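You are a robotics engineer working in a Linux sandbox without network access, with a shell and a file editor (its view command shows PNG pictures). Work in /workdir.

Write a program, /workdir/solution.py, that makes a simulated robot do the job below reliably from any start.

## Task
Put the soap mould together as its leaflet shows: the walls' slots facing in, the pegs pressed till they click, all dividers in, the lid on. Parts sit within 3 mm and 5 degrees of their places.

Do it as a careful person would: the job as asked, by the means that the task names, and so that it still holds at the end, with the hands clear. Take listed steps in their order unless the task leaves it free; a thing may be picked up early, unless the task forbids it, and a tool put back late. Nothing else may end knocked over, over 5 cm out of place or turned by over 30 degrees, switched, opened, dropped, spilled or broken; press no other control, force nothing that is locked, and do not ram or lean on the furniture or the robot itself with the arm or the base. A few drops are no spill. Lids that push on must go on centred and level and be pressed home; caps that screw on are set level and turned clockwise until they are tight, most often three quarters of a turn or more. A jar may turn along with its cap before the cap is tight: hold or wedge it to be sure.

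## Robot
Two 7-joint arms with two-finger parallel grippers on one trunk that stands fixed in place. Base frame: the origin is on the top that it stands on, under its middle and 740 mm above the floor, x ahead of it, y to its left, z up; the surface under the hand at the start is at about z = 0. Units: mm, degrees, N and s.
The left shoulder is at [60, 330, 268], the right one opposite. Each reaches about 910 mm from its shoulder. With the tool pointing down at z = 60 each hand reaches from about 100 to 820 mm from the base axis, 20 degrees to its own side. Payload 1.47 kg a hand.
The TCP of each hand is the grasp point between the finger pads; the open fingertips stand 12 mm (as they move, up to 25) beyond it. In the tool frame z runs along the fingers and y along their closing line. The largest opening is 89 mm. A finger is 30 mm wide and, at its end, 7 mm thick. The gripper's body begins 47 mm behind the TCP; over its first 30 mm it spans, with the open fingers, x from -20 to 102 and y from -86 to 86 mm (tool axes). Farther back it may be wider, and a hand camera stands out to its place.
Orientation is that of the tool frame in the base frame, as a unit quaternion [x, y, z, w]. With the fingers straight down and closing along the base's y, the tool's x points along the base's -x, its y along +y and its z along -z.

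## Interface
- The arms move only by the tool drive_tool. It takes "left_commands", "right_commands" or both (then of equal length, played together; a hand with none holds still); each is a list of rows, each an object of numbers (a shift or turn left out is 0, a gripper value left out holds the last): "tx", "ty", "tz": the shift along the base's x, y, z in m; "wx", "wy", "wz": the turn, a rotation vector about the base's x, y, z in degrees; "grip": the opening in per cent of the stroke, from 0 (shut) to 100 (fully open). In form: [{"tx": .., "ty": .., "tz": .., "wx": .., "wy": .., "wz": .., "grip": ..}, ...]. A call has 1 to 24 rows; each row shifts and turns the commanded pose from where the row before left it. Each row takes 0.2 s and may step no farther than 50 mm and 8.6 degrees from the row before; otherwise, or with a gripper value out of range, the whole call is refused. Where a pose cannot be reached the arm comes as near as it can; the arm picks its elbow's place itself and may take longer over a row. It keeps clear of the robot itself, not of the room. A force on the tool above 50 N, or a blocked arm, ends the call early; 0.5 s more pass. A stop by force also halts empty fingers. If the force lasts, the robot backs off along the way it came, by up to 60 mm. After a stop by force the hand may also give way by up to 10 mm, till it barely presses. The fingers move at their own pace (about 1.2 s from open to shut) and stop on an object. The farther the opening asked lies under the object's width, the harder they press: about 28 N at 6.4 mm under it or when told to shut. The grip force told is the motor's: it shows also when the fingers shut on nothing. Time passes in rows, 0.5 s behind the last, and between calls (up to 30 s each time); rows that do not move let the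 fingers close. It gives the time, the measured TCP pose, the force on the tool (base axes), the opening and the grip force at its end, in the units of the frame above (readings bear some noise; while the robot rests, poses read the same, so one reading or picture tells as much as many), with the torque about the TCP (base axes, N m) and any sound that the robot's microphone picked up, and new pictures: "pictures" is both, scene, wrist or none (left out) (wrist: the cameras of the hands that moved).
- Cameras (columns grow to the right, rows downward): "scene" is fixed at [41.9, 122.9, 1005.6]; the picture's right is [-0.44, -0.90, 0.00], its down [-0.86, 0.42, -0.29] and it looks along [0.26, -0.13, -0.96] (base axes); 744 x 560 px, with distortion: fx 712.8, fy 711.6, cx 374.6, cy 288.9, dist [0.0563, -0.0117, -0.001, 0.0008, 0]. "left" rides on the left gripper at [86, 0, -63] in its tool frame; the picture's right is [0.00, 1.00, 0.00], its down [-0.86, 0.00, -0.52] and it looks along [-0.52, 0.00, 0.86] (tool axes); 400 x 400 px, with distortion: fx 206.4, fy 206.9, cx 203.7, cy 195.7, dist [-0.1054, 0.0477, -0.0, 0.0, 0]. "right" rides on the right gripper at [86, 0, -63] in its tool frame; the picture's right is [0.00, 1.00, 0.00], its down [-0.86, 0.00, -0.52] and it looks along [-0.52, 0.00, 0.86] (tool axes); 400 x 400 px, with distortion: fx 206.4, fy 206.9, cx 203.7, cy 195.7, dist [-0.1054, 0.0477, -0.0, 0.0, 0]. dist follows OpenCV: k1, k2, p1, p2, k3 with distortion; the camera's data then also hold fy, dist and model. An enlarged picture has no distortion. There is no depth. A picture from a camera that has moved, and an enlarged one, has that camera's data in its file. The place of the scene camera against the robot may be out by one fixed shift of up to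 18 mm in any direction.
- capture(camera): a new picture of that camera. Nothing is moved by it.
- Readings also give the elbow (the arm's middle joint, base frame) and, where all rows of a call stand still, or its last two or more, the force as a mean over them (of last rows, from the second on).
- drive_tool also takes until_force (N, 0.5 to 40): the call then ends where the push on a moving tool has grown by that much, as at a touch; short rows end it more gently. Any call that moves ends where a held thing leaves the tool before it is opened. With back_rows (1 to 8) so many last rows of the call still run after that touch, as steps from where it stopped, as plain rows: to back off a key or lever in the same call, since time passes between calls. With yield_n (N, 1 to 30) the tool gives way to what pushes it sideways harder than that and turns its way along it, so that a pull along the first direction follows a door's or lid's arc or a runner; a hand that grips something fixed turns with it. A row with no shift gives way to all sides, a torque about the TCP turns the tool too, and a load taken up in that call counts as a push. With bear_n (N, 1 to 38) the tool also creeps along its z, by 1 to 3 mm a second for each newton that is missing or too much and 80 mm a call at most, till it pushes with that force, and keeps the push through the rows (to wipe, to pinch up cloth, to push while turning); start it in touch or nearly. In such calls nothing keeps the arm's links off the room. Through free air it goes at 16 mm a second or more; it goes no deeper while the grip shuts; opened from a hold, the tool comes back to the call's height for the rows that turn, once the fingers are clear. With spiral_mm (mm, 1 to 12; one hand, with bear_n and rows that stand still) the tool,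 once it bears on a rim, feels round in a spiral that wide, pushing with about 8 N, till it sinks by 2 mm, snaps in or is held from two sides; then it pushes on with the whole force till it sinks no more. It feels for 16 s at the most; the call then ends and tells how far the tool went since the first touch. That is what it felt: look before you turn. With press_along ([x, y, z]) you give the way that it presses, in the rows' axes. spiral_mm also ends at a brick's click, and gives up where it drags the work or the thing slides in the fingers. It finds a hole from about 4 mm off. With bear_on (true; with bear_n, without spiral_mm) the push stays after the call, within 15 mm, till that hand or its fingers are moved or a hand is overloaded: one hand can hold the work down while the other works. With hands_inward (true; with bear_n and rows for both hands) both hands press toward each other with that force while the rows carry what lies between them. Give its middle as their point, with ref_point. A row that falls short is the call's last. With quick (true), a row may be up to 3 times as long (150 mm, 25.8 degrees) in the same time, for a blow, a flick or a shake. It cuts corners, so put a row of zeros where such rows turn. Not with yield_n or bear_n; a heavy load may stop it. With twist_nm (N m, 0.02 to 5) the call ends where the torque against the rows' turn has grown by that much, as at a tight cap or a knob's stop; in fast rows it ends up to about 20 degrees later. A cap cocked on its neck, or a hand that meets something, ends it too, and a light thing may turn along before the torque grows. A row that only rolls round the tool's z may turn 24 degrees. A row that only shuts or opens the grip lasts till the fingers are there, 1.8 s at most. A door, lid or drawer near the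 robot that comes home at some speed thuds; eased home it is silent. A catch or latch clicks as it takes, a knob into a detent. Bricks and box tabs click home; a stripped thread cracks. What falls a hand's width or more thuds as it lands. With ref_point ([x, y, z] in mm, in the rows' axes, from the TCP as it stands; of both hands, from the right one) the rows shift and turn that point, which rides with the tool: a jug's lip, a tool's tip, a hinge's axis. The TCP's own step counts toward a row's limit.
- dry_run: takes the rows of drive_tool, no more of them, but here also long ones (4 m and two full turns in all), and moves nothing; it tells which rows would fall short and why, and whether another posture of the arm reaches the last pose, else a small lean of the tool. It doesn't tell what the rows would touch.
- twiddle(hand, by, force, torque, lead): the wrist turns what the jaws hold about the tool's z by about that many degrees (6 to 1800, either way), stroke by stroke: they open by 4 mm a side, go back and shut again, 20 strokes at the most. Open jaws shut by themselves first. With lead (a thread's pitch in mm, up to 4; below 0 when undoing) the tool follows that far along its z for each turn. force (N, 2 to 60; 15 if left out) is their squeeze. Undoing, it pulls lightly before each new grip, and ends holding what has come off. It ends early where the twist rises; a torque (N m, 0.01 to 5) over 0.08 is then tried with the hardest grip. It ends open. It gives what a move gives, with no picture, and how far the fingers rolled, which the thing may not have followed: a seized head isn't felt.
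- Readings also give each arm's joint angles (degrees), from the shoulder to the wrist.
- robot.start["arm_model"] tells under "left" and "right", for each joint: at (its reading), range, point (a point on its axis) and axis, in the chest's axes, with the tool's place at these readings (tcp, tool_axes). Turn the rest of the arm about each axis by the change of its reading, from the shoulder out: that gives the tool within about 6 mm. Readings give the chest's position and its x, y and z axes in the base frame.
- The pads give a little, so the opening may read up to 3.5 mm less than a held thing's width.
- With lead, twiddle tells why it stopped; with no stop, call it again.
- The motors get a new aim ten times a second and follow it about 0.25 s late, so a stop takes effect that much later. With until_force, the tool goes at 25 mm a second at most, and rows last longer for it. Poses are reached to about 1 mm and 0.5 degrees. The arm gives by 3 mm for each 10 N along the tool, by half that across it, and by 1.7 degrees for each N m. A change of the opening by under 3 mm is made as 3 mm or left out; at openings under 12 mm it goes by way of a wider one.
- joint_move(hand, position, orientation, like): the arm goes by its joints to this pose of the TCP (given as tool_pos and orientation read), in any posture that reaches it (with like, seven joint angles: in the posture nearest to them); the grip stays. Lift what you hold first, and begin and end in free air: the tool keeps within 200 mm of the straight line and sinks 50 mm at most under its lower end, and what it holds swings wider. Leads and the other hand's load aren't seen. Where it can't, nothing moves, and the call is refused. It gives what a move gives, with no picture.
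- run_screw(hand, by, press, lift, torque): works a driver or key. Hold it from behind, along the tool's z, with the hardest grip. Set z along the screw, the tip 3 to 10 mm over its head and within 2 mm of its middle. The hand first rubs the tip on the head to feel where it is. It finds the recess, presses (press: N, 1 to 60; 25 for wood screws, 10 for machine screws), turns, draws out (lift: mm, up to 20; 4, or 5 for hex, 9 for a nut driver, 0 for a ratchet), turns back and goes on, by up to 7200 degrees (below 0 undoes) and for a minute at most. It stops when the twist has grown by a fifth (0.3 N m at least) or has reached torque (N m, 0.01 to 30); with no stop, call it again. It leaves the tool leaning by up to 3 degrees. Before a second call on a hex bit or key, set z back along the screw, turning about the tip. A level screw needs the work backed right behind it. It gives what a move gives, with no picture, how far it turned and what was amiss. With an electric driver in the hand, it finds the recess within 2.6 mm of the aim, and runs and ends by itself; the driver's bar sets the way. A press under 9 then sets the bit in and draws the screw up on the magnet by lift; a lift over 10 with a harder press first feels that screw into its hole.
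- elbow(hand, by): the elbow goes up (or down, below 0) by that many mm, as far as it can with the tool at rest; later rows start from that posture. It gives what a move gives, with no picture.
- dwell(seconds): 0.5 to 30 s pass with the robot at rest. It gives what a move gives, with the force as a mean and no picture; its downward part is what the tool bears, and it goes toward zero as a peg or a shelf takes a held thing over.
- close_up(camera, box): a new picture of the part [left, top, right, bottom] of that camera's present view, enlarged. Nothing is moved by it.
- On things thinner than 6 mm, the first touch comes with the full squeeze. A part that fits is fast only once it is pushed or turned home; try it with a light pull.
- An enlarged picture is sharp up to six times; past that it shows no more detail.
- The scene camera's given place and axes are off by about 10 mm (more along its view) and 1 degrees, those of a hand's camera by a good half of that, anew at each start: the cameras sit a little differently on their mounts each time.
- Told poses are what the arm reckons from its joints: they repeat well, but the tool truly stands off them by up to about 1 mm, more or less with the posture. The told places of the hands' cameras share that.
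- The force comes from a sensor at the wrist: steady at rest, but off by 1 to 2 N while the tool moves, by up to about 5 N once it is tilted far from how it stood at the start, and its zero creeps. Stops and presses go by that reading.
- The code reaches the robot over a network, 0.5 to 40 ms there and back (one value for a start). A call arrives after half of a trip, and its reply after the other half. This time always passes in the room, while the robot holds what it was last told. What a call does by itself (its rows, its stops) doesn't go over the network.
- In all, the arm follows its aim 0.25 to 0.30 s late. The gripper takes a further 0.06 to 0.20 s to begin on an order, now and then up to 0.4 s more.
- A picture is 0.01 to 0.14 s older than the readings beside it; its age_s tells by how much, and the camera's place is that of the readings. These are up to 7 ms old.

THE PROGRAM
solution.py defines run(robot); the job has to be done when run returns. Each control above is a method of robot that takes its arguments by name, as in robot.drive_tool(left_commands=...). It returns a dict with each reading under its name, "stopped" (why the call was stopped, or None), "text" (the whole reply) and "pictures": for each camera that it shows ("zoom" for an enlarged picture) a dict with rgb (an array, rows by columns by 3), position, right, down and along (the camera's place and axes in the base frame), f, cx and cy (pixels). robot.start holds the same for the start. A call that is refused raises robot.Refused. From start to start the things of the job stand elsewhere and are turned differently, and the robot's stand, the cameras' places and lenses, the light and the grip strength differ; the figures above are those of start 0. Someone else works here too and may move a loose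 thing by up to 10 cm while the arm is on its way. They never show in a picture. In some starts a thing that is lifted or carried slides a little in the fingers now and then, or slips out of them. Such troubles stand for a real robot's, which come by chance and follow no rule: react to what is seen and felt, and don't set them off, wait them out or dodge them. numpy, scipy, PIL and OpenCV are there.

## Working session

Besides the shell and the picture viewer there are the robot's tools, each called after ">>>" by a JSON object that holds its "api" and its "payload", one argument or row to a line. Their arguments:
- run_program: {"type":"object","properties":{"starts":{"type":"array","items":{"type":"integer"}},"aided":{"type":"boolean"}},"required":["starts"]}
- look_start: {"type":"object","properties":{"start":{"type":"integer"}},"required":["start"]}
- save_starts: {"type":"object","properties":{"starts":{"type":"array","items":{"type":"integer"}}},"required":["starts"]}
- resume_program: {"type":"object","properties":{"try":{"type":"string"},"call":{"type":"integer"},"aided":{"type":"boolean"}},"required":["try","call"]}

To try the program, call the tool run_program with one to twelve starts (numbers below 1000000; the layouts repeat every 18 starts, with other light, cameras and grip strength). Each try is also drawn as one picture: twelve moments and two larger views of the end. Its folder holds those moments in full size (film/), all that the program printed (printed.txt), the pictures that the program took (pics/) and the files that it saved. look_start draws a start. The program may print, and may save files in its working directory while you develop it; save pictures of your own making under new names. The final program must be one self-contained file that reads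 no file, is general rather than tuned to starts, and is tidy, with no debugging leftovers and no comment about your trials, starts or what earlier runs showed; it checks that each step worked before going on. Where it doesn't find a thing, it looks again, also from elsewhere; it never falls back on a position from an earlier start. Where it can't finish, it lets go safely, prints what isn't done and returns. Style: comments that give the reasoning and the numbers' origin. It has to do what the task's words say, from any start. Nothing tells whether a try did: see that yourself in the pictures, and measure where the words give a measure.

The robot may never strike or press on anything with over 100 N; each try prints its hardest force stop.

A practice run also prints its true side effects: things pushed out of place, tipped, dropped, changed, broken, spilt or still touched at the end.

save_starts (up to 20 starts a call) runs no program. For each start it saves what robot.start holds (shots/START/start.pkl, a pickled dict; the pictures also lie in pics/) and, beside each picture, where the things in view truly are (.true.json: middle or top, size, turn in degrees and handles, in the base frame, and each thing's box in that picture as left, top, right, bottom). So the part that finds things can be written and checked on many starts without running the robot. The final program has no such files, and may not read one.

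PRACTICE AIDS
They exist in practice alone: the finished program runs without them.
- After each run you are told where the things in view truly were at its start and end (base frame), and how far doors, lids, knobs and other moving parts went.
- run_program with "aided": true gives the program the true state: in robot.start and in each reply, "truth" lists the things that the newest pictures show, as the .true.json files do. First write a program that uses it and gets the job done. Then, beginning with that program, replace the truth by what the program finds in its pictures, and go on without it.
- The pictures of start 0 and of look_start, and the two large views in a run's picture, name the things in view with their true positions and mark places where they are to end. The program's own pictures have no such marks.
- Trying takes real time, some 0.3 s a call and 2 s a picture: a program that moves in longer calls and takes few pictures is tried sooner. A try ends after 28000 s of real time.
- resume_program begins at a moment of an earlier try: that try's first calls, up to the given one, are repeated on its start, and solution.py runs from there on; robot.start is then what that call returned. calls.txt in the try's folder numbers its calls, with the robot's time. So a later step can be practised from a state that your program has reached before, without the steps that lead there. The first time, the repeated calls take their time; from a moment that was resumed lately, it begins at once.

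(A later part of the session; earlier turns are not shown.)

```bash
cd /workdir; ls runs/003_start14; head -c 1500 runs/003_start14/printed.txt; cat > dev/sheet.py <<'E'
import cv2,numpy as np
def sheet(ims,cols,path,size=None):
    if size: ims=[cv2.resize(i,size,interpolation=cv2.INTER_AREA) for i in ims]
    ims=list(ims)
    while len(ims)%cols: ims.append(np.zeros_like(ims[0]))
    cv2.imwrite(path,np.vstack([np.hstack(ims[i:i+cols]) for i in range(0,len(ims),cols)]))
def lab(rgb,t):
    im=np.ascontiguousarray(np.array(rgb)[:,:,::-1]); cv2.putText(im,str(t),(5,20),0,0.6,(0,255,0),2); return im
E
cd dev; python3 -c "
import pickle
from sheet import *
S=pickle.load(open('../runs/003_start14/shots.pkl','rb'))
print([(i,s['tag'],s['pic']['rgb'].shape[0],s['pic']['f']) for i,s in enumerate(S)][:12])
sheet([lab(S[i]['pic']['rgb'],i) for i in (0,1,2,3,4,5,8,9,16,17,19,23,32,34,35,36)],4,'a.png',(400,400))
"
```

```text
calls.txt
film
film.png
pics
printed.txt
shots.pkl
solution.py
/workdir/runs/003_start14 ['.link', 'solution.py', 'printed.txt', 'pics'] True 2
time: 1.5
left_tool_pos: [349.5, 330.1, 249.3]
left_orientation: [0.0, 1.0, 0.0, 0.0]
left_ft_force: [0.0, 0.2, 0.2]
left_wrist_torque: [-0.02, -0.01, 0.0]
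left_opening: 88.8
left_gripper_force: 0.1
left_joint angles: [54.7, -52.5, -40.7, 143.9, -31.5, 82.0, -148.1]
left_elbow: [-31.9, 520.0, 478.1]
right_tool_pos: [419.5, -195.8, 314.5]
right_orientation: [0.0, 1.0, 0.0, 0.0]
right_ft_force: [0.1, 0.0, -0.1]
right_wrist_torque: [0.0, 0.01, -0.01]
right_opening: 88.8
right_gripper_force: 0.1
right_joint angles: [65.5, -24.3, -36.9, 121.1, -14.6, 79.1, -146.0]
right_elbow: [55.0, -418.0, 551.8]
left joints allow a turn about the tool's z of: [70.0, -360.0]
chest position: [-0.0, -0.1, 267.9]
chest axes: [[1.0, 0.0001, 0.0], [-0.0001, 1.0, 0.0], [0.0, 0.0, 1.0]]
dict_keys(['stopped', 'text', 'time', 'left_tool_pos', 'left_orientation', 'left_ft_force', 'left_wrist_torque', 'left_opening', 'left_gripper_force', 'left_joint angles', 'left_elbow', 'right_tool_pos', 'right_orientation', 'right_ft_force', 'right_wrist_torque', 'right_opening', 'right_gripper_force', 'right_joint angles', 'right_elbow', "left joints allow a turn about the tool's z of", 'chest position', 'chest axes', 'truth', 'pictures'])
left 0.97 4.9 [313.7, 328.1, 222.9] [-0.259, 0.966, 0.002, 0.002] [36.4, -52.1, -28.6, 153.7, -23.3, 75.9, -126.1] 88.8 [-0.1, -0.2, 0.3] 0.0
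left 1.06 6.4 [300.1, 370.3, 217.4] [0.706, -0.703, 0.062, 0[(0, 'rack', 400, 206.4), (1, 'rack', 400, 289.0), (2, 'rack', 400, 367.8), (3, 'rack', 400, 712.6), (4, 'rack', 400, 921.1), (5, 'rack', 400, 912.1), (6, 'rack', 400, 328.3), (7, 'rack', 400, 607.5), (8, 'rack', 400, 206.4), (9, 'rack', 400, 289.8), (10, 'rack', 400, 399.5), (11, 'rack', 400, 761.9)]
```

View /workdir/dev/a.png

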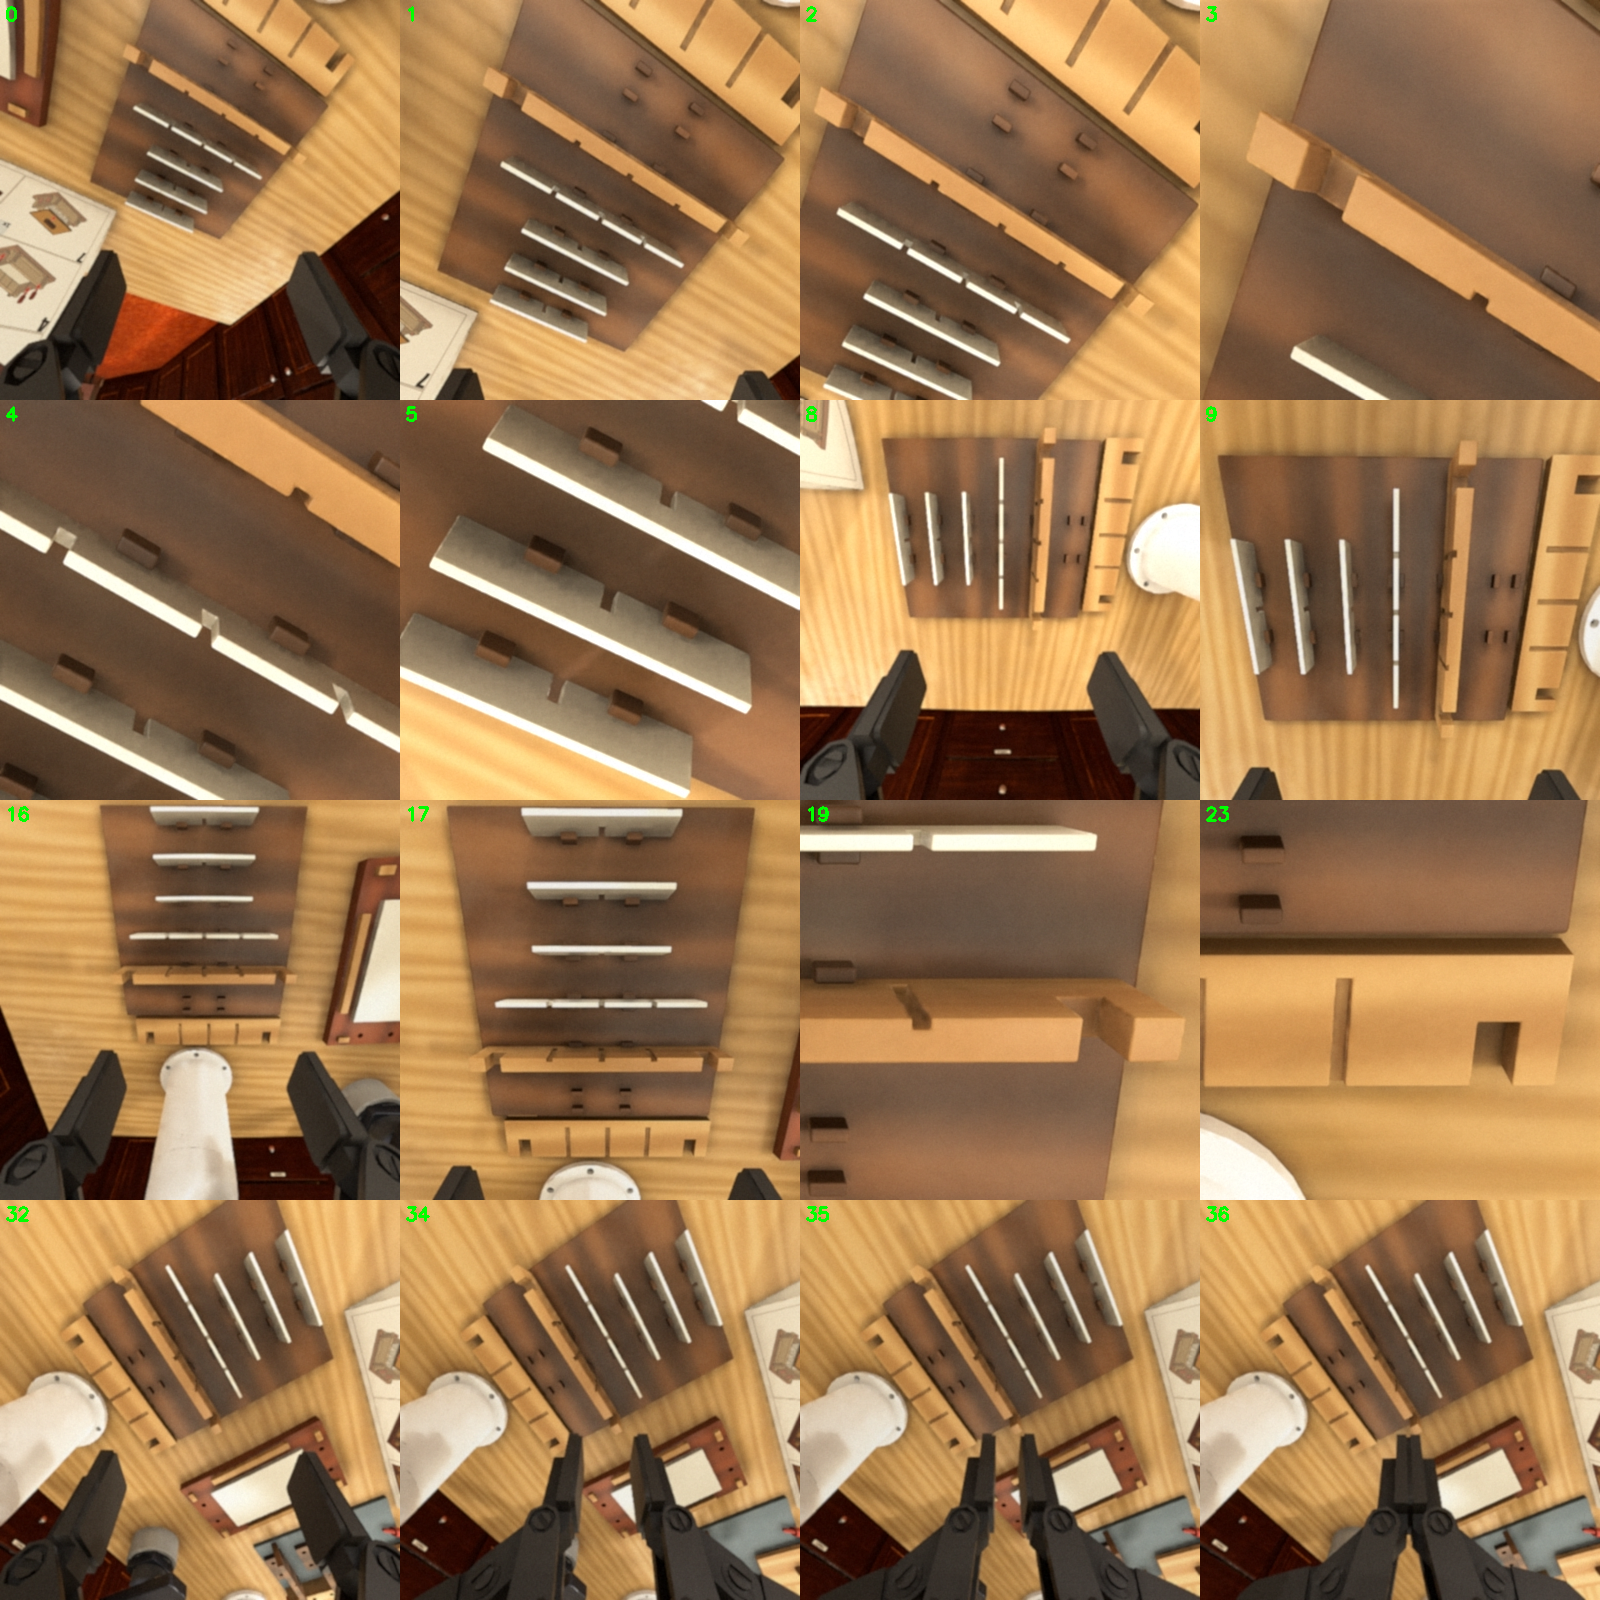

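```bash
cd /workdir/dev; python3 -c "
import pickle
from sheet import *
S=pickle.load(open('../runs/003_start14/shots.pkl','rb'))
print(len(S))
sheet([lab(S[i]['pic']['rgb'],i) for i in (38,39,40,44,45,56,57,58,59,60,63,64,71,72,74,80)],4,'a.png',(400,400))
"
```

```text
83
```

View /workdir/dev/a.png

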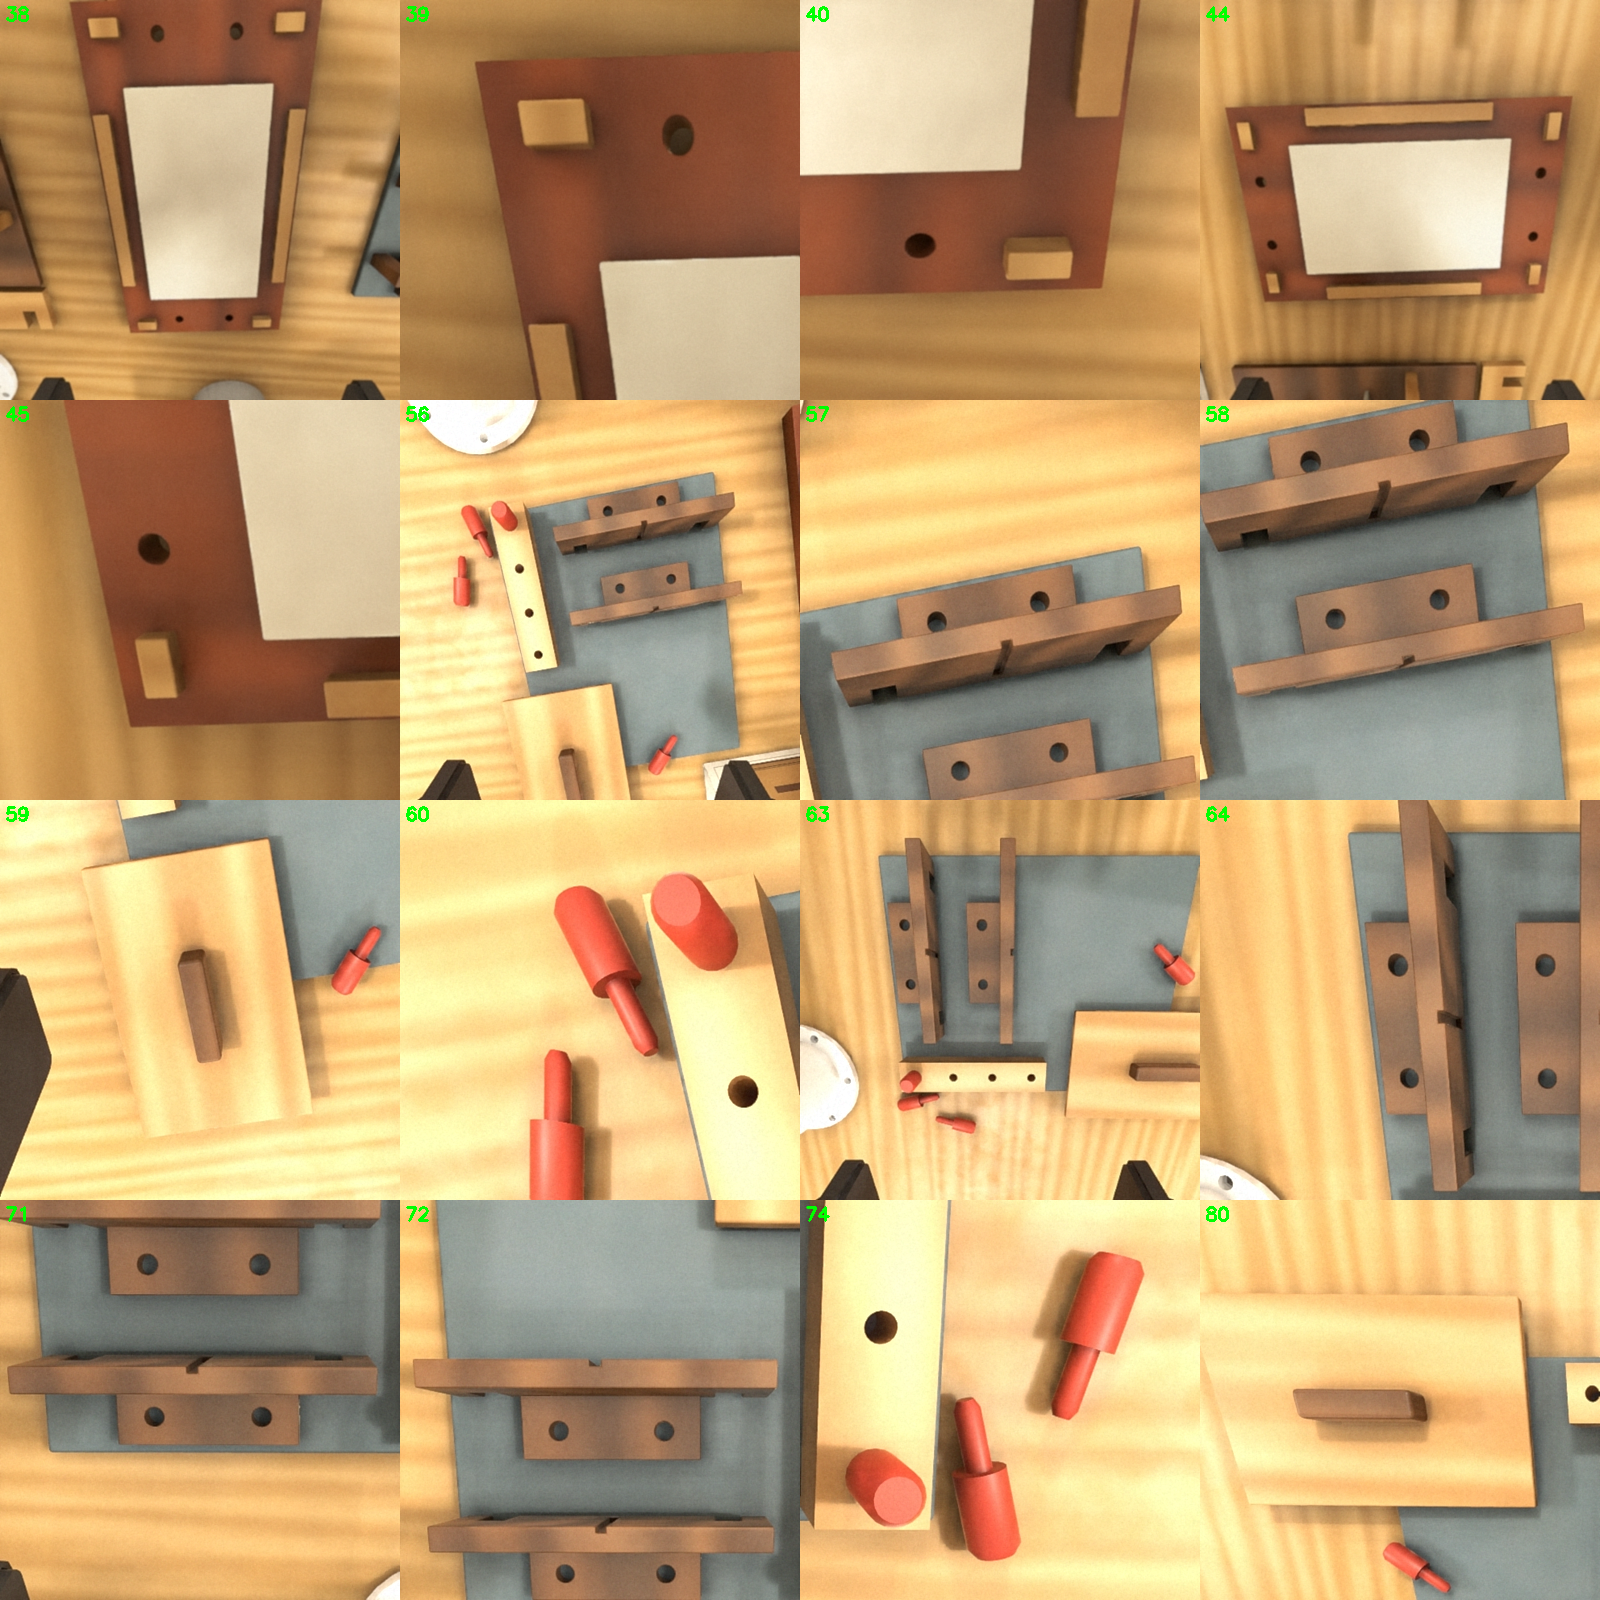

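```bash
cd /workdir/dev; cat > ortho0.py <<'E'
import pickle,cv2,numpy as np
from sheet import *
S=pickle.load(open('../runs/003_start14/shots.pkl','rb'))
def ortho(pic,o,ex,ey,xr,yr,s=3):
    xs=np.arange(xr[0],xr[1],1/s);ys=np.arange(yr[0],yr[1],1/s)
    P=np.array(o)+xs[None,:,None]*np.array(ex)+ys[:,None,None]*np.array(ey)-pic['position']
    z=P@pic['along'];u=pic['cx']+pic['f']*(P@pic['right'])/z;v=pic['cy']+pic['f']*(P@pic['down'])/z
    im=cv2.remap(np.ascontiguousarray(pic['rgb'][:,:,::-1]),u.astype('f4'),v.astype('f4'),cv2.INTER_LINEAR)
    for x in range(xr[0],xr[1],10):
        for y in range(yr[0],yr[1],10):
            cv2.circle(im,(int((x-xr[0])*s),int((y-yr[0])*s)),2 if x%50==0 and y%50==0 else 0,(0,255,0),-1)
    return im
def ax(y): y=np.radians(y); return [np.cos(y),np.sin(y),0],[-np.sin(y),np.cos(y),0]
a=[ortho(S[44]['pic'],[271,41,22],*ax(2),(-150,150),(-90,90)),
ortho(S[17]['pic'],[159,311,12],*ax(-89),(-150,150),(-40,40)),
ortho(S[9]['pic'],[305,321,40],*ax(-89),(-150,150),(-20,20)),
ortho(S[58]['pic'],[280,-200,17],*ax(-90),(-150,150),(-30,30)),
ortho(S[80]['pic'],[464,-312,43],*ax(179),(-150,150),(-20,20)),
ortho(S[56]['pic'],[260,-318,35],*ax(0),(-150,150),(-20,20)),
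]
cv2.imwrite('a.png',np.vstack(a))
E
python3 ortho0.py
```

```text
(no output)
```

View /workdir/dev/a.png

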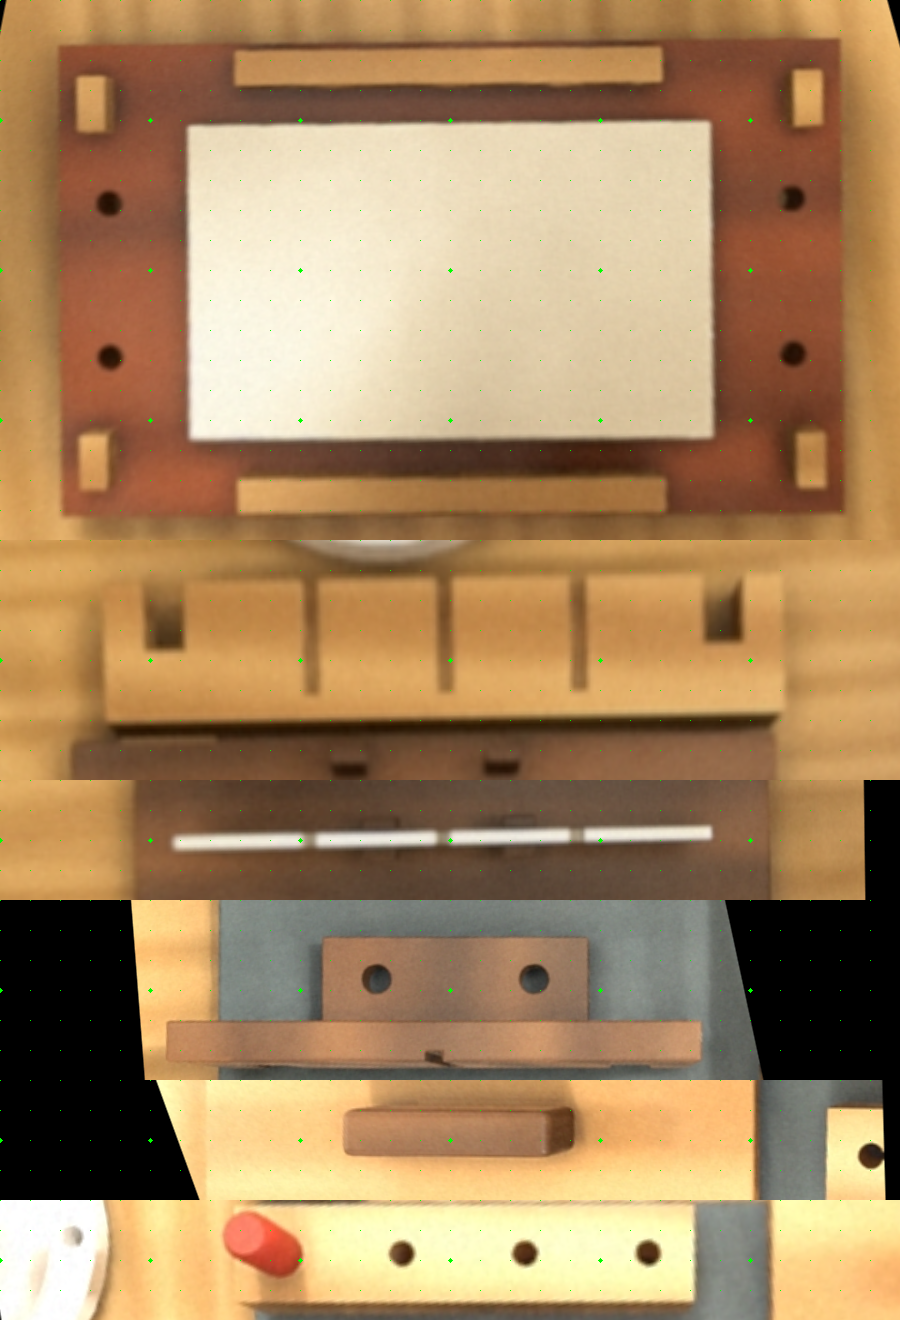

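```bash
mkdir -p /workdir/src; cd /workdir/src; cat > a_geom.py <<'E'
import itertools

import cv2
import numpy as np
from scipy.spatial import cKDTree
from scipy.spatial.transform import Rotation

# ---------------------------------------------------------------------------
# Rigid geometry. A pose is a 4 x 4 matrix; lengths are in mm, angles in degrees.
# ---------------------------------------------------------------------------

EX, EY, EZ = np.eye(3)


def shift(x=0.0, y=0.0, z=0.0):
    pose = np.eye(4)
    pose[:3, 3] = x, y, z
    return pose


def turn(axis, degrees):
    pose = np.eye(4)
    pose[:3, :3] = cv2.Rodrigues(np.radians(degrees) * np.asarray(axis, float))[0]
    return pose


def frame(x, y, z, origin):
    pose = np.eye(4)
    pose[:3] = np.column_stack([x, y, z, origin])
    return pose


def inv(pose):
    back = np.eye(4)
    back[:3, :3] = pose[:3, :3].T
    back[:3, 3] = -pose[:3, :3].T @ pose[:3, 3]
    return back


def apply(pose, points):
    return np.asarray(points, float) @ pose[:3, :3].T + pose[:3, 3]


def unit(vectors):
    return vectors / np.maximum(np.linalg.norm(vectors, axis=-1, keepdims=True), 1e-9)


def length(vector):
    return float(np.linalg.norm(vector))


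def rotvec(matrix):
    return Rotation.from_matrix(matrix[:3, :3]).as_rotvec(degrees=True)


def yaw_of(pose):
    return float(np.degrees(np.arctan2(pose[1, 0], pose[0, 0])))


def tilt_of(pose):
    return float(np.degrees(np.arccos(np.clip(pose[2, 2], -1, 1))))


def between(start, end):
    """Shift and rotation vector, both in base axes, that lead from one pose to another."""
    return end[:3, 3] - start[:3, 3], rotvec(end[:3, :3] @ start[:3, :3].T)


def moved(pose, by=(0, 0, 0), spin=(0, 0, 0)):
    """The pose shifted along, and turned in place about, the base's axes."""
    result = turn(spin, 1.0) @ pose
    result[:3, 3] = pose[:3, 3] + by
    return result


def apart(one, other):
    """Distance and angle between two poses."""
    by, spin = between(one, other)
    return length(by), length(spin)


def box(x, y, z):
    """Lower and upper corner; a single number stands for a span of that much to either side."""
    return np.array([sorted(s) if np.ndim(s) else (-s, s) for s in (x, y, z)], float).T


def box_distance(points, boxes):
    """Distance of each point from the nearest box; below 0 inside one."""
    points = points[:, None, :]
    out = np.maximum(boxes[:, 0] - points, points - boxes[:, 1])
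    outside = np.sqrt((np.maximum(out, 0) ** 2).sum(2))
    return (outside + np.minimum(out.max(2), 0)).min(1)


def ray_hits(points, eye, boxes, margin):
    """Which points have one of the boxes (grown by margin) between them and the eye."""
    way = eye - points
    way = 1.0 / np.where(np.abs(way) < 1e-9, 1e-9, way)
    near, far = np.zeros((len(points), len(boxes))), np.ones((len(points), len(boxes)))
    for axis in range(3):
        a = (boxes[:, 0, axis] - margin - points[:, axis, None]) * way[:, axis, None]
        b = (boxes[:, 1, axis] + margin - points[:, axis, None]) * way[:, axis, None]
        near = np.maximum(near, np.minimum(a, b))
        far = np.minimum(far, np.maximum(a, b))
    return (near < far).any(1)


class Shape:
    """A union of boxes with round holes (x, y, z of the mouth, radius), sampled along its edges."""

    def __init__(self, boxes, holes=(), step=3.0):
        self.boxes = np.array(boxes)
        self.low, self.high = self.boxes[:, 0].min(0), self.boxes[:, 1].max(0)
        self.corners = np.array(list(itertools.product(*zip(self.low, self.high))))
        points, ways = self._box_edges(step)
        angle = np.linspace(0, 2 * np.pi, 16, endpoint=False)
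        ring = np.column_stack([np.cos(angle), np.sin(angle), 0 * angle])
        for *mouth, radius in holes:
            points.append(mouth + radius * ring)
            ways.append(np.cross(EZ, ring))
        self.points, self.ways = np.vstack(points), np.vstack(ways)

    def _box_edges(self, step):
        """A line where two face planes meet is an edge if 1 or 3 of its quadrants are solid."""
        planes = [np.unique(self.boxes[:, :, axis]) for axis in range(3)]
        points, ways = [], []
        for axis in range(3):
            stations = []
            for a, b in zip(planes[axis], planes[axis][1:]):
                count = int(round((b - a) / step))
                stations.extend(a + (b - a) * (np.arange(count) + 0.5) / max(count, 1))
            grid = [stations if k == axis else planes[k] for k in range(3)]
            trial = np.stack(np.meshgrid(*grid), -1).reshape(-1, 3)
            u, v = np.delete(np.eye(3), axis, 0) * 0.02
            solid = sum(box_distance(trial + i * u + j * v, self.boxes) < 0
                        for i in (-1, 1) for j in (-1, 1))
            points.append(trial[solid % 2 == 1])
            ways.append(np.tile(np.eye(3)[axis], (len(points[-1]), 1)))
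        return points, ways

    def edges(self, eye):
        """Points and directions of the edges that an eye (in the shape's frame) sees."""
        seen = ~ray_hits(self.points, eye, self.boxes, -0.02)
        return self.points[seen], self.ways[seen]
E
cat > ../dev/ba.py <<'E'
import sys,pickle
sys.path.insert(0,'/workdir/src')
from a_geom import *
from sheet import *
PM=(-1,1)
def comb(xs,y,z): return [box(x,y,z) for x in xs]
def gaps(half,cuts,w):
    e=[-half]+[v for c in sorted(cuts) for v in (c-w/2,c+w/2)]+[half]
    return list(zip(e[::2],e[1::2]))
def shapes():
    base=Shape([box(132,80,(0,16)),box(86,52,(0,24))]+[box(70,(s*65,s*77),(0,23.9)) for s in PM]+[box((a*113,a*123),(s*49,s*67),(0,23.8)) for a in PM for s in PM],[(a*116,s*26,16,4.4) for a in PM for s in PM])
    side=Shape([box(112,6,(0,8)),box(112,(-6,3),(0,23))]+comb(gaps(112,[-92,92],13),(-6,3),(0,46))+comb(gaps(112,[-44,0,44],5),6,(0,23))+comb(gaps(85.5,[-44,0,44],5),6,(0,46))+[box((s*98.5,s*112),6,(0,46)) for s in PM])
    end=Shape([box(78,(-6,3),(23,46))]+comb(gaps(78,[-58,58],13),(-6,3),(0,46))+comb(gaps(78,[0],5),6,(23,46))+comb(gaps(51.5,[0],5),6,(0,46))+[box(51.5,6,(0,8.1))]+[box((s*64.5,s*78),6,(0,46)) for s in PM]+[box(44,(-37,0),(0,8))],[(s*26,-24,8,5) for s in PM])
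    long=Shape([box(88.5,2,(0,15.5))]+comb(gaps(88.5,[-44,0,44],5),2,(0,31)))
    short=Shape([box(54.5,2,(15.5,31))]+comb(gaps(54.5,[0],5),2,(0,31)))
    lid=Shape([box(85,51,(0,6)),box(98,60,(6,14)),box(35,8,(6,34))])
    board=Shape([box(113,145,(0,9)),box((72,104),(-143,19),(0,35))],[(88,-125+41*k,35,4.5) for k in range(4)])
    rack=Shape([box(118,131,(0,9))])
    return dict(base=base,side=side,end=end,long=long,short=short,lid=lid,board=board,rack=rack)
class V:
    def __init__(s,sh):
        p=sh['pic']; s.hand=sh['hand']; s.rgb=p['rgb']; s.tag=sh['tag']
        T=frame(p['right'],p['down'],p['along'],p['position']); u,_,vt=np.linalg.svd(T[:3,:3]); T[:3,:3]=u@vt; s.told=T; s.T=T
        s.f=p['f']; s.fy=p.get('fy',p['f']); s.c=np.array([p['cx'],p['cy']]); s.dist=p.get('dist')
        s.im=cv2.GaussianBlur(s.rgb.astype('f4'),(0,0),0.7)
        s.key=(s.hand,)+tuple(np.round(p['position']/5))
    def proj(s,P):
        q=apply(inv(s.T),P); xy=q[:,:2]/q[:,2:]
        if s.dist is not None:
            r2=(xy**2).sum(1,keepdims=True); xy=xy*(1+s.dist[0]*r2+s.dist[1]*r2*r2)
        return xy*[s.f,s.fy]+s.c
    def search(s,uv,n,r):
        t=np.arange(-r-1,r+1.01,0.5); tan=n[:,::-1]*[1,-1]
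        prof=0
        for k in (-2,0,2):
            g=(uv+k*tan)[:,None]+t[None,:,None]*n[:,None]
            prof=prof+cv2.remap(s.im,g.astype('f4'),None,cv2.INTER_LINEAR,borderMode=cv2.BORDER_REPLICATE)/3
        d=np.linalg.norm(prof[:,2:]-prof[:,:-2],axis=2); t=t[1:-1]
        pk=(d[:,1:-1]>=d[:,2:])&(d[:,1:-1]>d[:,:-2])
        sc=np.where(pk,np.minimum(d[:,1:-1],12)*np.exp(-0.5*(t[1:-1]/r*1.5)**2),0)
        i=sc.argmax(1)+1; a=np.arange(len(uv))
        l,m,rr=d[a,i-1],d[a,i],d[a,i+1]
        off=t[i]+0.25*(l-rr)/np.minimum(l-2*m+rr,-1e-6)
        return off,np.where(sc.max(1)>0,m,0)
def visible(v,objs,k):
    name,sh,T=objs[k]
    p,w=sh.edges(apply(inv(T),v.T[:3,3]))
    P=apply(T,p); uv=v.proj(P)
    ok=(uv>4).all(1)&(uv<np.array(v.rgb.shape[1::-1])-5).all(1)&(apply(inv(v.T),P)[:,2]>10)
    p,w,P,uv=p[ok],w[ok],P[ok],uv[ok]
    ok=np.ones(len(p),bool)
    if len(p):
      for j,(n2,s2,T2) in enumerate(objs):
        if j!=k: ok&=~ray_hits(apply(inv(T2),P),apply(inv(T2),v.T[:3,3]),s2.boxes,-1)
    return p[ok],w[ok],P[ok],uv[ok]
def draw(v,objs,sc=2):
    im=cv2.resize(lab(v.rgb,''),None,fx=sc,fy=sc,interpolation=cv2.INTER_CUBIC)
    for k in range(len(objs)):
        for u in visible(v,objs,k)[3]: cv2.circle(im,tuple(int(round(x*16)) for x in (u+.5)*sc-.5),12,(255,0,0),-1,cv2.LINE_AA,4)
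    return im
def twist(d): return shift(*d[:3])@turn(d[3:],1)
def solve(views,objs,radii,dims=False,mount=None,grp=None,sym={},holes={},sg=0.5):
    mount=mount or {h:np.zeros(6) for h in ('left','right')}
    keys=sorted({v.key for v in views}); grp=grp or {}
    for k in keys: grp.setdefault(k,np.zeros(6))
    for it,r in enumerate(radii):
        last=it==len(radii)-1
        idx={}
        def col(k,n=6):
            if k not in idx: idx[k]=(sum(b for a,b in idx.values()),n)
            return idx[k][0]
        N=12+6*len(keys)+6*len(objs)+300
        H=np.zeros((N,N)); g=np.zeros(N); res=[]
        for h in mount: col(h)
        for v in views:
            v.T=v.told@twist(mount[v.hand]+grp[v.key])
            for k,(name,sh,T) in enumerate(objs):
                p,w,P,uv=visible(v,objs,k)
                if len(p)<5: continue
                W=w@T[:3,:3].T
                tan=v.proj(P+W)-uv; n=unit(tan)[:,::-1]*[1,-1]
                q=apply(inv(v.T),P); s=v.f/np.median(q[:,2]); rp=max(2,r*s)
                off,m=v.search(uv,n,np.ceil(rp))
                keep=(m>3)&(np.linalg.norm(tan,axis=1)>0.3*s)
                for a,b in cKDTree(uv).query_pairs(max(4,2*s)):
                    if abs(n[a]@n[b])>0.9 and abs((uv[a]-uv[b])@n[a])<4 and length(np.cross(p[a]-p[b],w[a]))>1.5: keep[a]=keep[b]=False
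                a=np.column_stack([n,-(n*q[:,:2]).sum(1)/q[:,2]])*v.f/q[:,2:]
                J=np.zeros((len(p),N))
                Jc=-np.hstack([a,np.radians(np.cross(q,a))])
                c=col(v.hand); J[:,c:c+6]=Jc; c=col(v.key); J[:,c:c+6]=Jc
                ao=a@v.T[:3,:3].T@T[:3,:3]
                c=col(k); J[:,c:c+6]=np.hstack([ao,np.radians(np.cross(p,ao))])
                c=col('pp',2); J[:,c:c+2]=n*(v.dist is None)*last
                if dims and last:
                    for i in range(len(p)):
                        hole=[h for h in holes.get(name,[]) if abs(length(p[i]-h[:3])-h[3])<1e-3 and p[i,2]==h[2]]
                        for ax in range(3):
                            val=hole[0][ax] if hole else p[i,ax]
                            if not hole and w[i,ax]==1: continue
                            sy='xyz'[ax] in sym.get(name,'')
                            if ax==2 and val==0 and name!='lid': continue
                            J[i,col((name,'xyz'[ax]+('h' if hole and ax<2 else ''),round(abs(val) if sy else val,2)),1)]=ao[i,ax]*(np.sign(val) if sy else 1)
                        if hole: J[i,col((name,'r',hole[0][3]),1)]=ao[i]@unit(p[i]-hole[0][:3])
                wt=keep*np.minimum(m/12,1)/(1+(off/max(0.7,rp*0.3))**2)**2
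                H+=J.T@(J*wt[:,None]); g+=J.T@(wt*off); res+=list(np.abs(off[keep]))
        H+=np.eye(N)*1e-3
        for h in mount:
            c=col(h); pr=1/np.array([5,5,5,.6,.6,.6])**2; H[c:c+6,c:c+6]+=np.diag(pr*10); g[c:c+6]-=10*pr*mount[h]
        for k in keys:
            c=col(k); pr=1/np.array([sg]*3+[sg/6]*3)**2; H[c:c+6,c:c+6]+=np.diag(pr*10); g[c:c+6]-=10*pr*grp[k]
        for k,(c,n) in idx.items():
            if n==1: H[c,c]+=1
        d=np.linalg.solve(H,g)
        print('r',r,'median',np.median(res).round(3),len(res))
        if last:
            print('pp',d[col('pp'):col('pp')+2].round(2))
            if dims:
                cur=None
                for k in sorted(k for k in idx if idx[k][1]==1):
                    c=idx[k][0]
                    if k[:2]!=cur: print('\n',*k[:2],end=': '); cur=k[:2]
                    print(f'{k[2]}>{k[2]+d[c]:.2f}({H[c,c]:.0f})',end=' ')
                print()
            break
        for h in mount: mount[h]=mount[h]+d[col(h):col(h)+6]
        for k in keys: grp[k]=grp[k]+d[col(k):col(k)+6]
        for k,o in enumerate(objs):
            if k in idx: o[2]=o[2]@twist(d[col(k):col(k)+6])
    return mount,grp
E
cat > ../dev/ba14.py <<'E'
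from ba import *
np.set_printoptions(precision=2,suppress=True,linewidth=150)
S=pickle.load(open('../runs/003_start14/shots.pkl','rb'))
allv=[V(s) for s in S]; views=[v for v in allv if v.dist is None]
sh=shapes()
def ob(n,c,yaw,roll=0):
    s=sh[n]; return [n,s,shift(*c)@turn(EZ,yaw)@turn(EX,roll)@shift(*(-(s.low+s.high)/2))]
objs=[ob('base',[271,41,12],2),ob('side',[159,311,6],-89,90),ob('side',[257,320,32],-89),ob('long',[305,321,24.5],-89),ob('short',[347,321,24.5],-89),ob('short',[389,322,24.5],-89),ob('short',[431,323,24.5],-89),ob('end',[208,-200,32],-90),ob('end',[280,-200,32],-90),ob('lid',[464,-312,26],179),ob('board',[325,-230,17.5],-90),ob('rack',[317,321,4.5],-89)]
m,g=solve(views,objs[:-2],[5,4,3,3,2,2,1.5,1.5,1,1,1],sg=0.1)
holes=dict(base=[np.array((a*116,s*26,16,4.4)) for a in PM for s in PM],end=[np.array((s*26,-24,8,5)) for s in PM])
m,g=solve(views,objs[:-2],[1.5,1.5,1.5],True,m,g,sym=dict(base='xy',side='x',end='x',long='xy',short='xy',lid='xy'),holes=holes)
print(m); print(np.array(list(g.values())))
for o in objs: print(o[0],o[2][:3,3],round(yaw_of(o[2]),2),round(tilt_of(o[2]),2))
sheet([draw(allv[i],objs,2) for i in (44,17,56,57,59,19)],3,'a.png',(600,600))
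E
cd ../dev; time python3 ba14.py
```

```text
r 5 median 2.502 24930
r 4 median 1.905 24179
r 3 median 1.382 23582
r 3 median 1.069 23559
r 2 median 0.821 22650
r 2 median 0.744 23065
r 1.5 median 0.64 22722
r 1.5 median 0.588 22796
r 1 median 0.533 22572
r 1 median 0.497 22671
r 1 median 0.473 22711
pp [-0.15 -0.04]
r 1.5 median 0.49 23185
r 1.5 median 0.46 23194
r 1.5 median 0.452 23069
pp [-0.25 -0.16]

 base r: 4.4>4.35(1116) 
 base x: 70.0>69.85(485) 86.0>85.79(1517) 113.0>112.91(1068) 123.0>122.39(165) 132.0>131.95(2310) 
 base xh: 116.0>115.32(381) 
 base y: 49.0>48.88(196) 52.0>51.72(1125) 65.0>64.78(1598) 67.0>67.21(70) 77.0>76.83(191) 80.0>79.94(2844) 
 base yh: 26.0>26.01(736) 
 base z: 16.0>15.79(911) 23.8>23.23(180) 23.9>23.62(163) 24.0>23.12(270) 
 end r: 5>4.81(896) 
 end x: 2.5>2.54(231) 44.0>43.94(711) 51.5>51.78(83) 64.5>65.11(59) 78.0>78.14(827) 
 end xh: 26>26.10(636) 
 end y: -37.0>-37.02(1757) -6.0>-6.11(2617) 3.0>2.76(125) 6.0>5.73(4890) 
 end yh: -24>-23.35(261) 
 end z: 8.0>9.75(178) 8.1>7.82(2) 23.0>22.70(14) 46.0>46.28(272) 
 lid x: 35.0>34.41(33) 98.0>98.13(305) 
 lid y: 8.0>7.83(282) 60.0>60.10(740) 
 lid z: 6.0>6.77(14) 14.0>13.87(118) 34.0>33.37(18) 
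 long x: 2.5>2.46(123) 41.5>41.55(36) 46.5>46.38(65) 88.5>88.43(24) 
 long y: 2.0>2.05(3012) 
 long z: 15.5>15.52(3) 31.0>31.21(37) 
 short x: 2.5>2.46(205) 54.5>54.64(563) 
 short y: 2.0>2.04(11191) 
 short z: 15.5>15.50(20) 31.0>30.80(989) 
 side x: 2.5>2.49(611) 41.5>41.57(746) 46.5>46.53(410) 85.5>85.52(689) 98.5>98.64(759) 112.0>111.99(510) 
 side y: -6.0>-5.85(4381) 3.0>2.94(493) 6.0>5.91(7642) 
 side z: 8.0>8.08(17) 23.0>23.07(20) 46.0>46.32(1525) 
{'left': array([-3.4 , -2.87,  0.67, -0.04,  0.61, -0.35]), 'right': array([ 1.75, -0.65, -1.36,  0.37, -0.09, -0.1 ])}
[[ 0.22  0.08 -0.09 -0.02  0.01 -0.  ]
 [-0.06 -0.02 -0.04 -0.   -0.   -0.01]
 [-0.03 -0.02 -0.   -0.   -0.01  0.01]
 [-0.15 -0.03 -0.11  0.   -0.02  0.01]
 [-0.06 -0.05  0.27 -0.01  0.04 -0.02]
 [-0.05  0.04  0.18  0.01 -0.02  0.02]
 [-0.09 -0.05  0.    0.02 -0.03  0.  ]
 [ 0.18  0.03 -0.21  0.01  0.04 -0.03]
 [ 0.09  0.1   0.   -0.02  0.01  0.01]
 [-0.08  0.09  0.04  0.01  0.   -0.02]
 [ 0.02 -0.05  0.05  0.01 -0.02  0.01]
 [-0.01 -0.15 -0.11  0.01  0.01  0.01]]
base [272.01  41.72   1.27] 2.12 0.12
side [181.37 312.76   0.26] -89.25 76.73
side [256.83 320.65  10.48] -89.41 0.29
long [304.72 318.45   3.47] -89.27 5.9
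short [349.03 322.17  -2.5 ] -89.34 0.55
short [391.11 323.55   3.44] -88.1 4.58
short [432.48 322.88   7.82] -89.38 0.28
end [ 223.94 -199.99   10.48] -90.04 0.55
end [ 296.65 -199.73   10.14] -89.92 0.93
lid [ 465.77 -312.49    9.58] 179.42 0.63
board [ 325. -230.    0.] -90.0 0.0
rack [317. 321.   0.] -89.0 0.0
real	0m22.925s
user	0m44.490s
sys	0m0.465s
```

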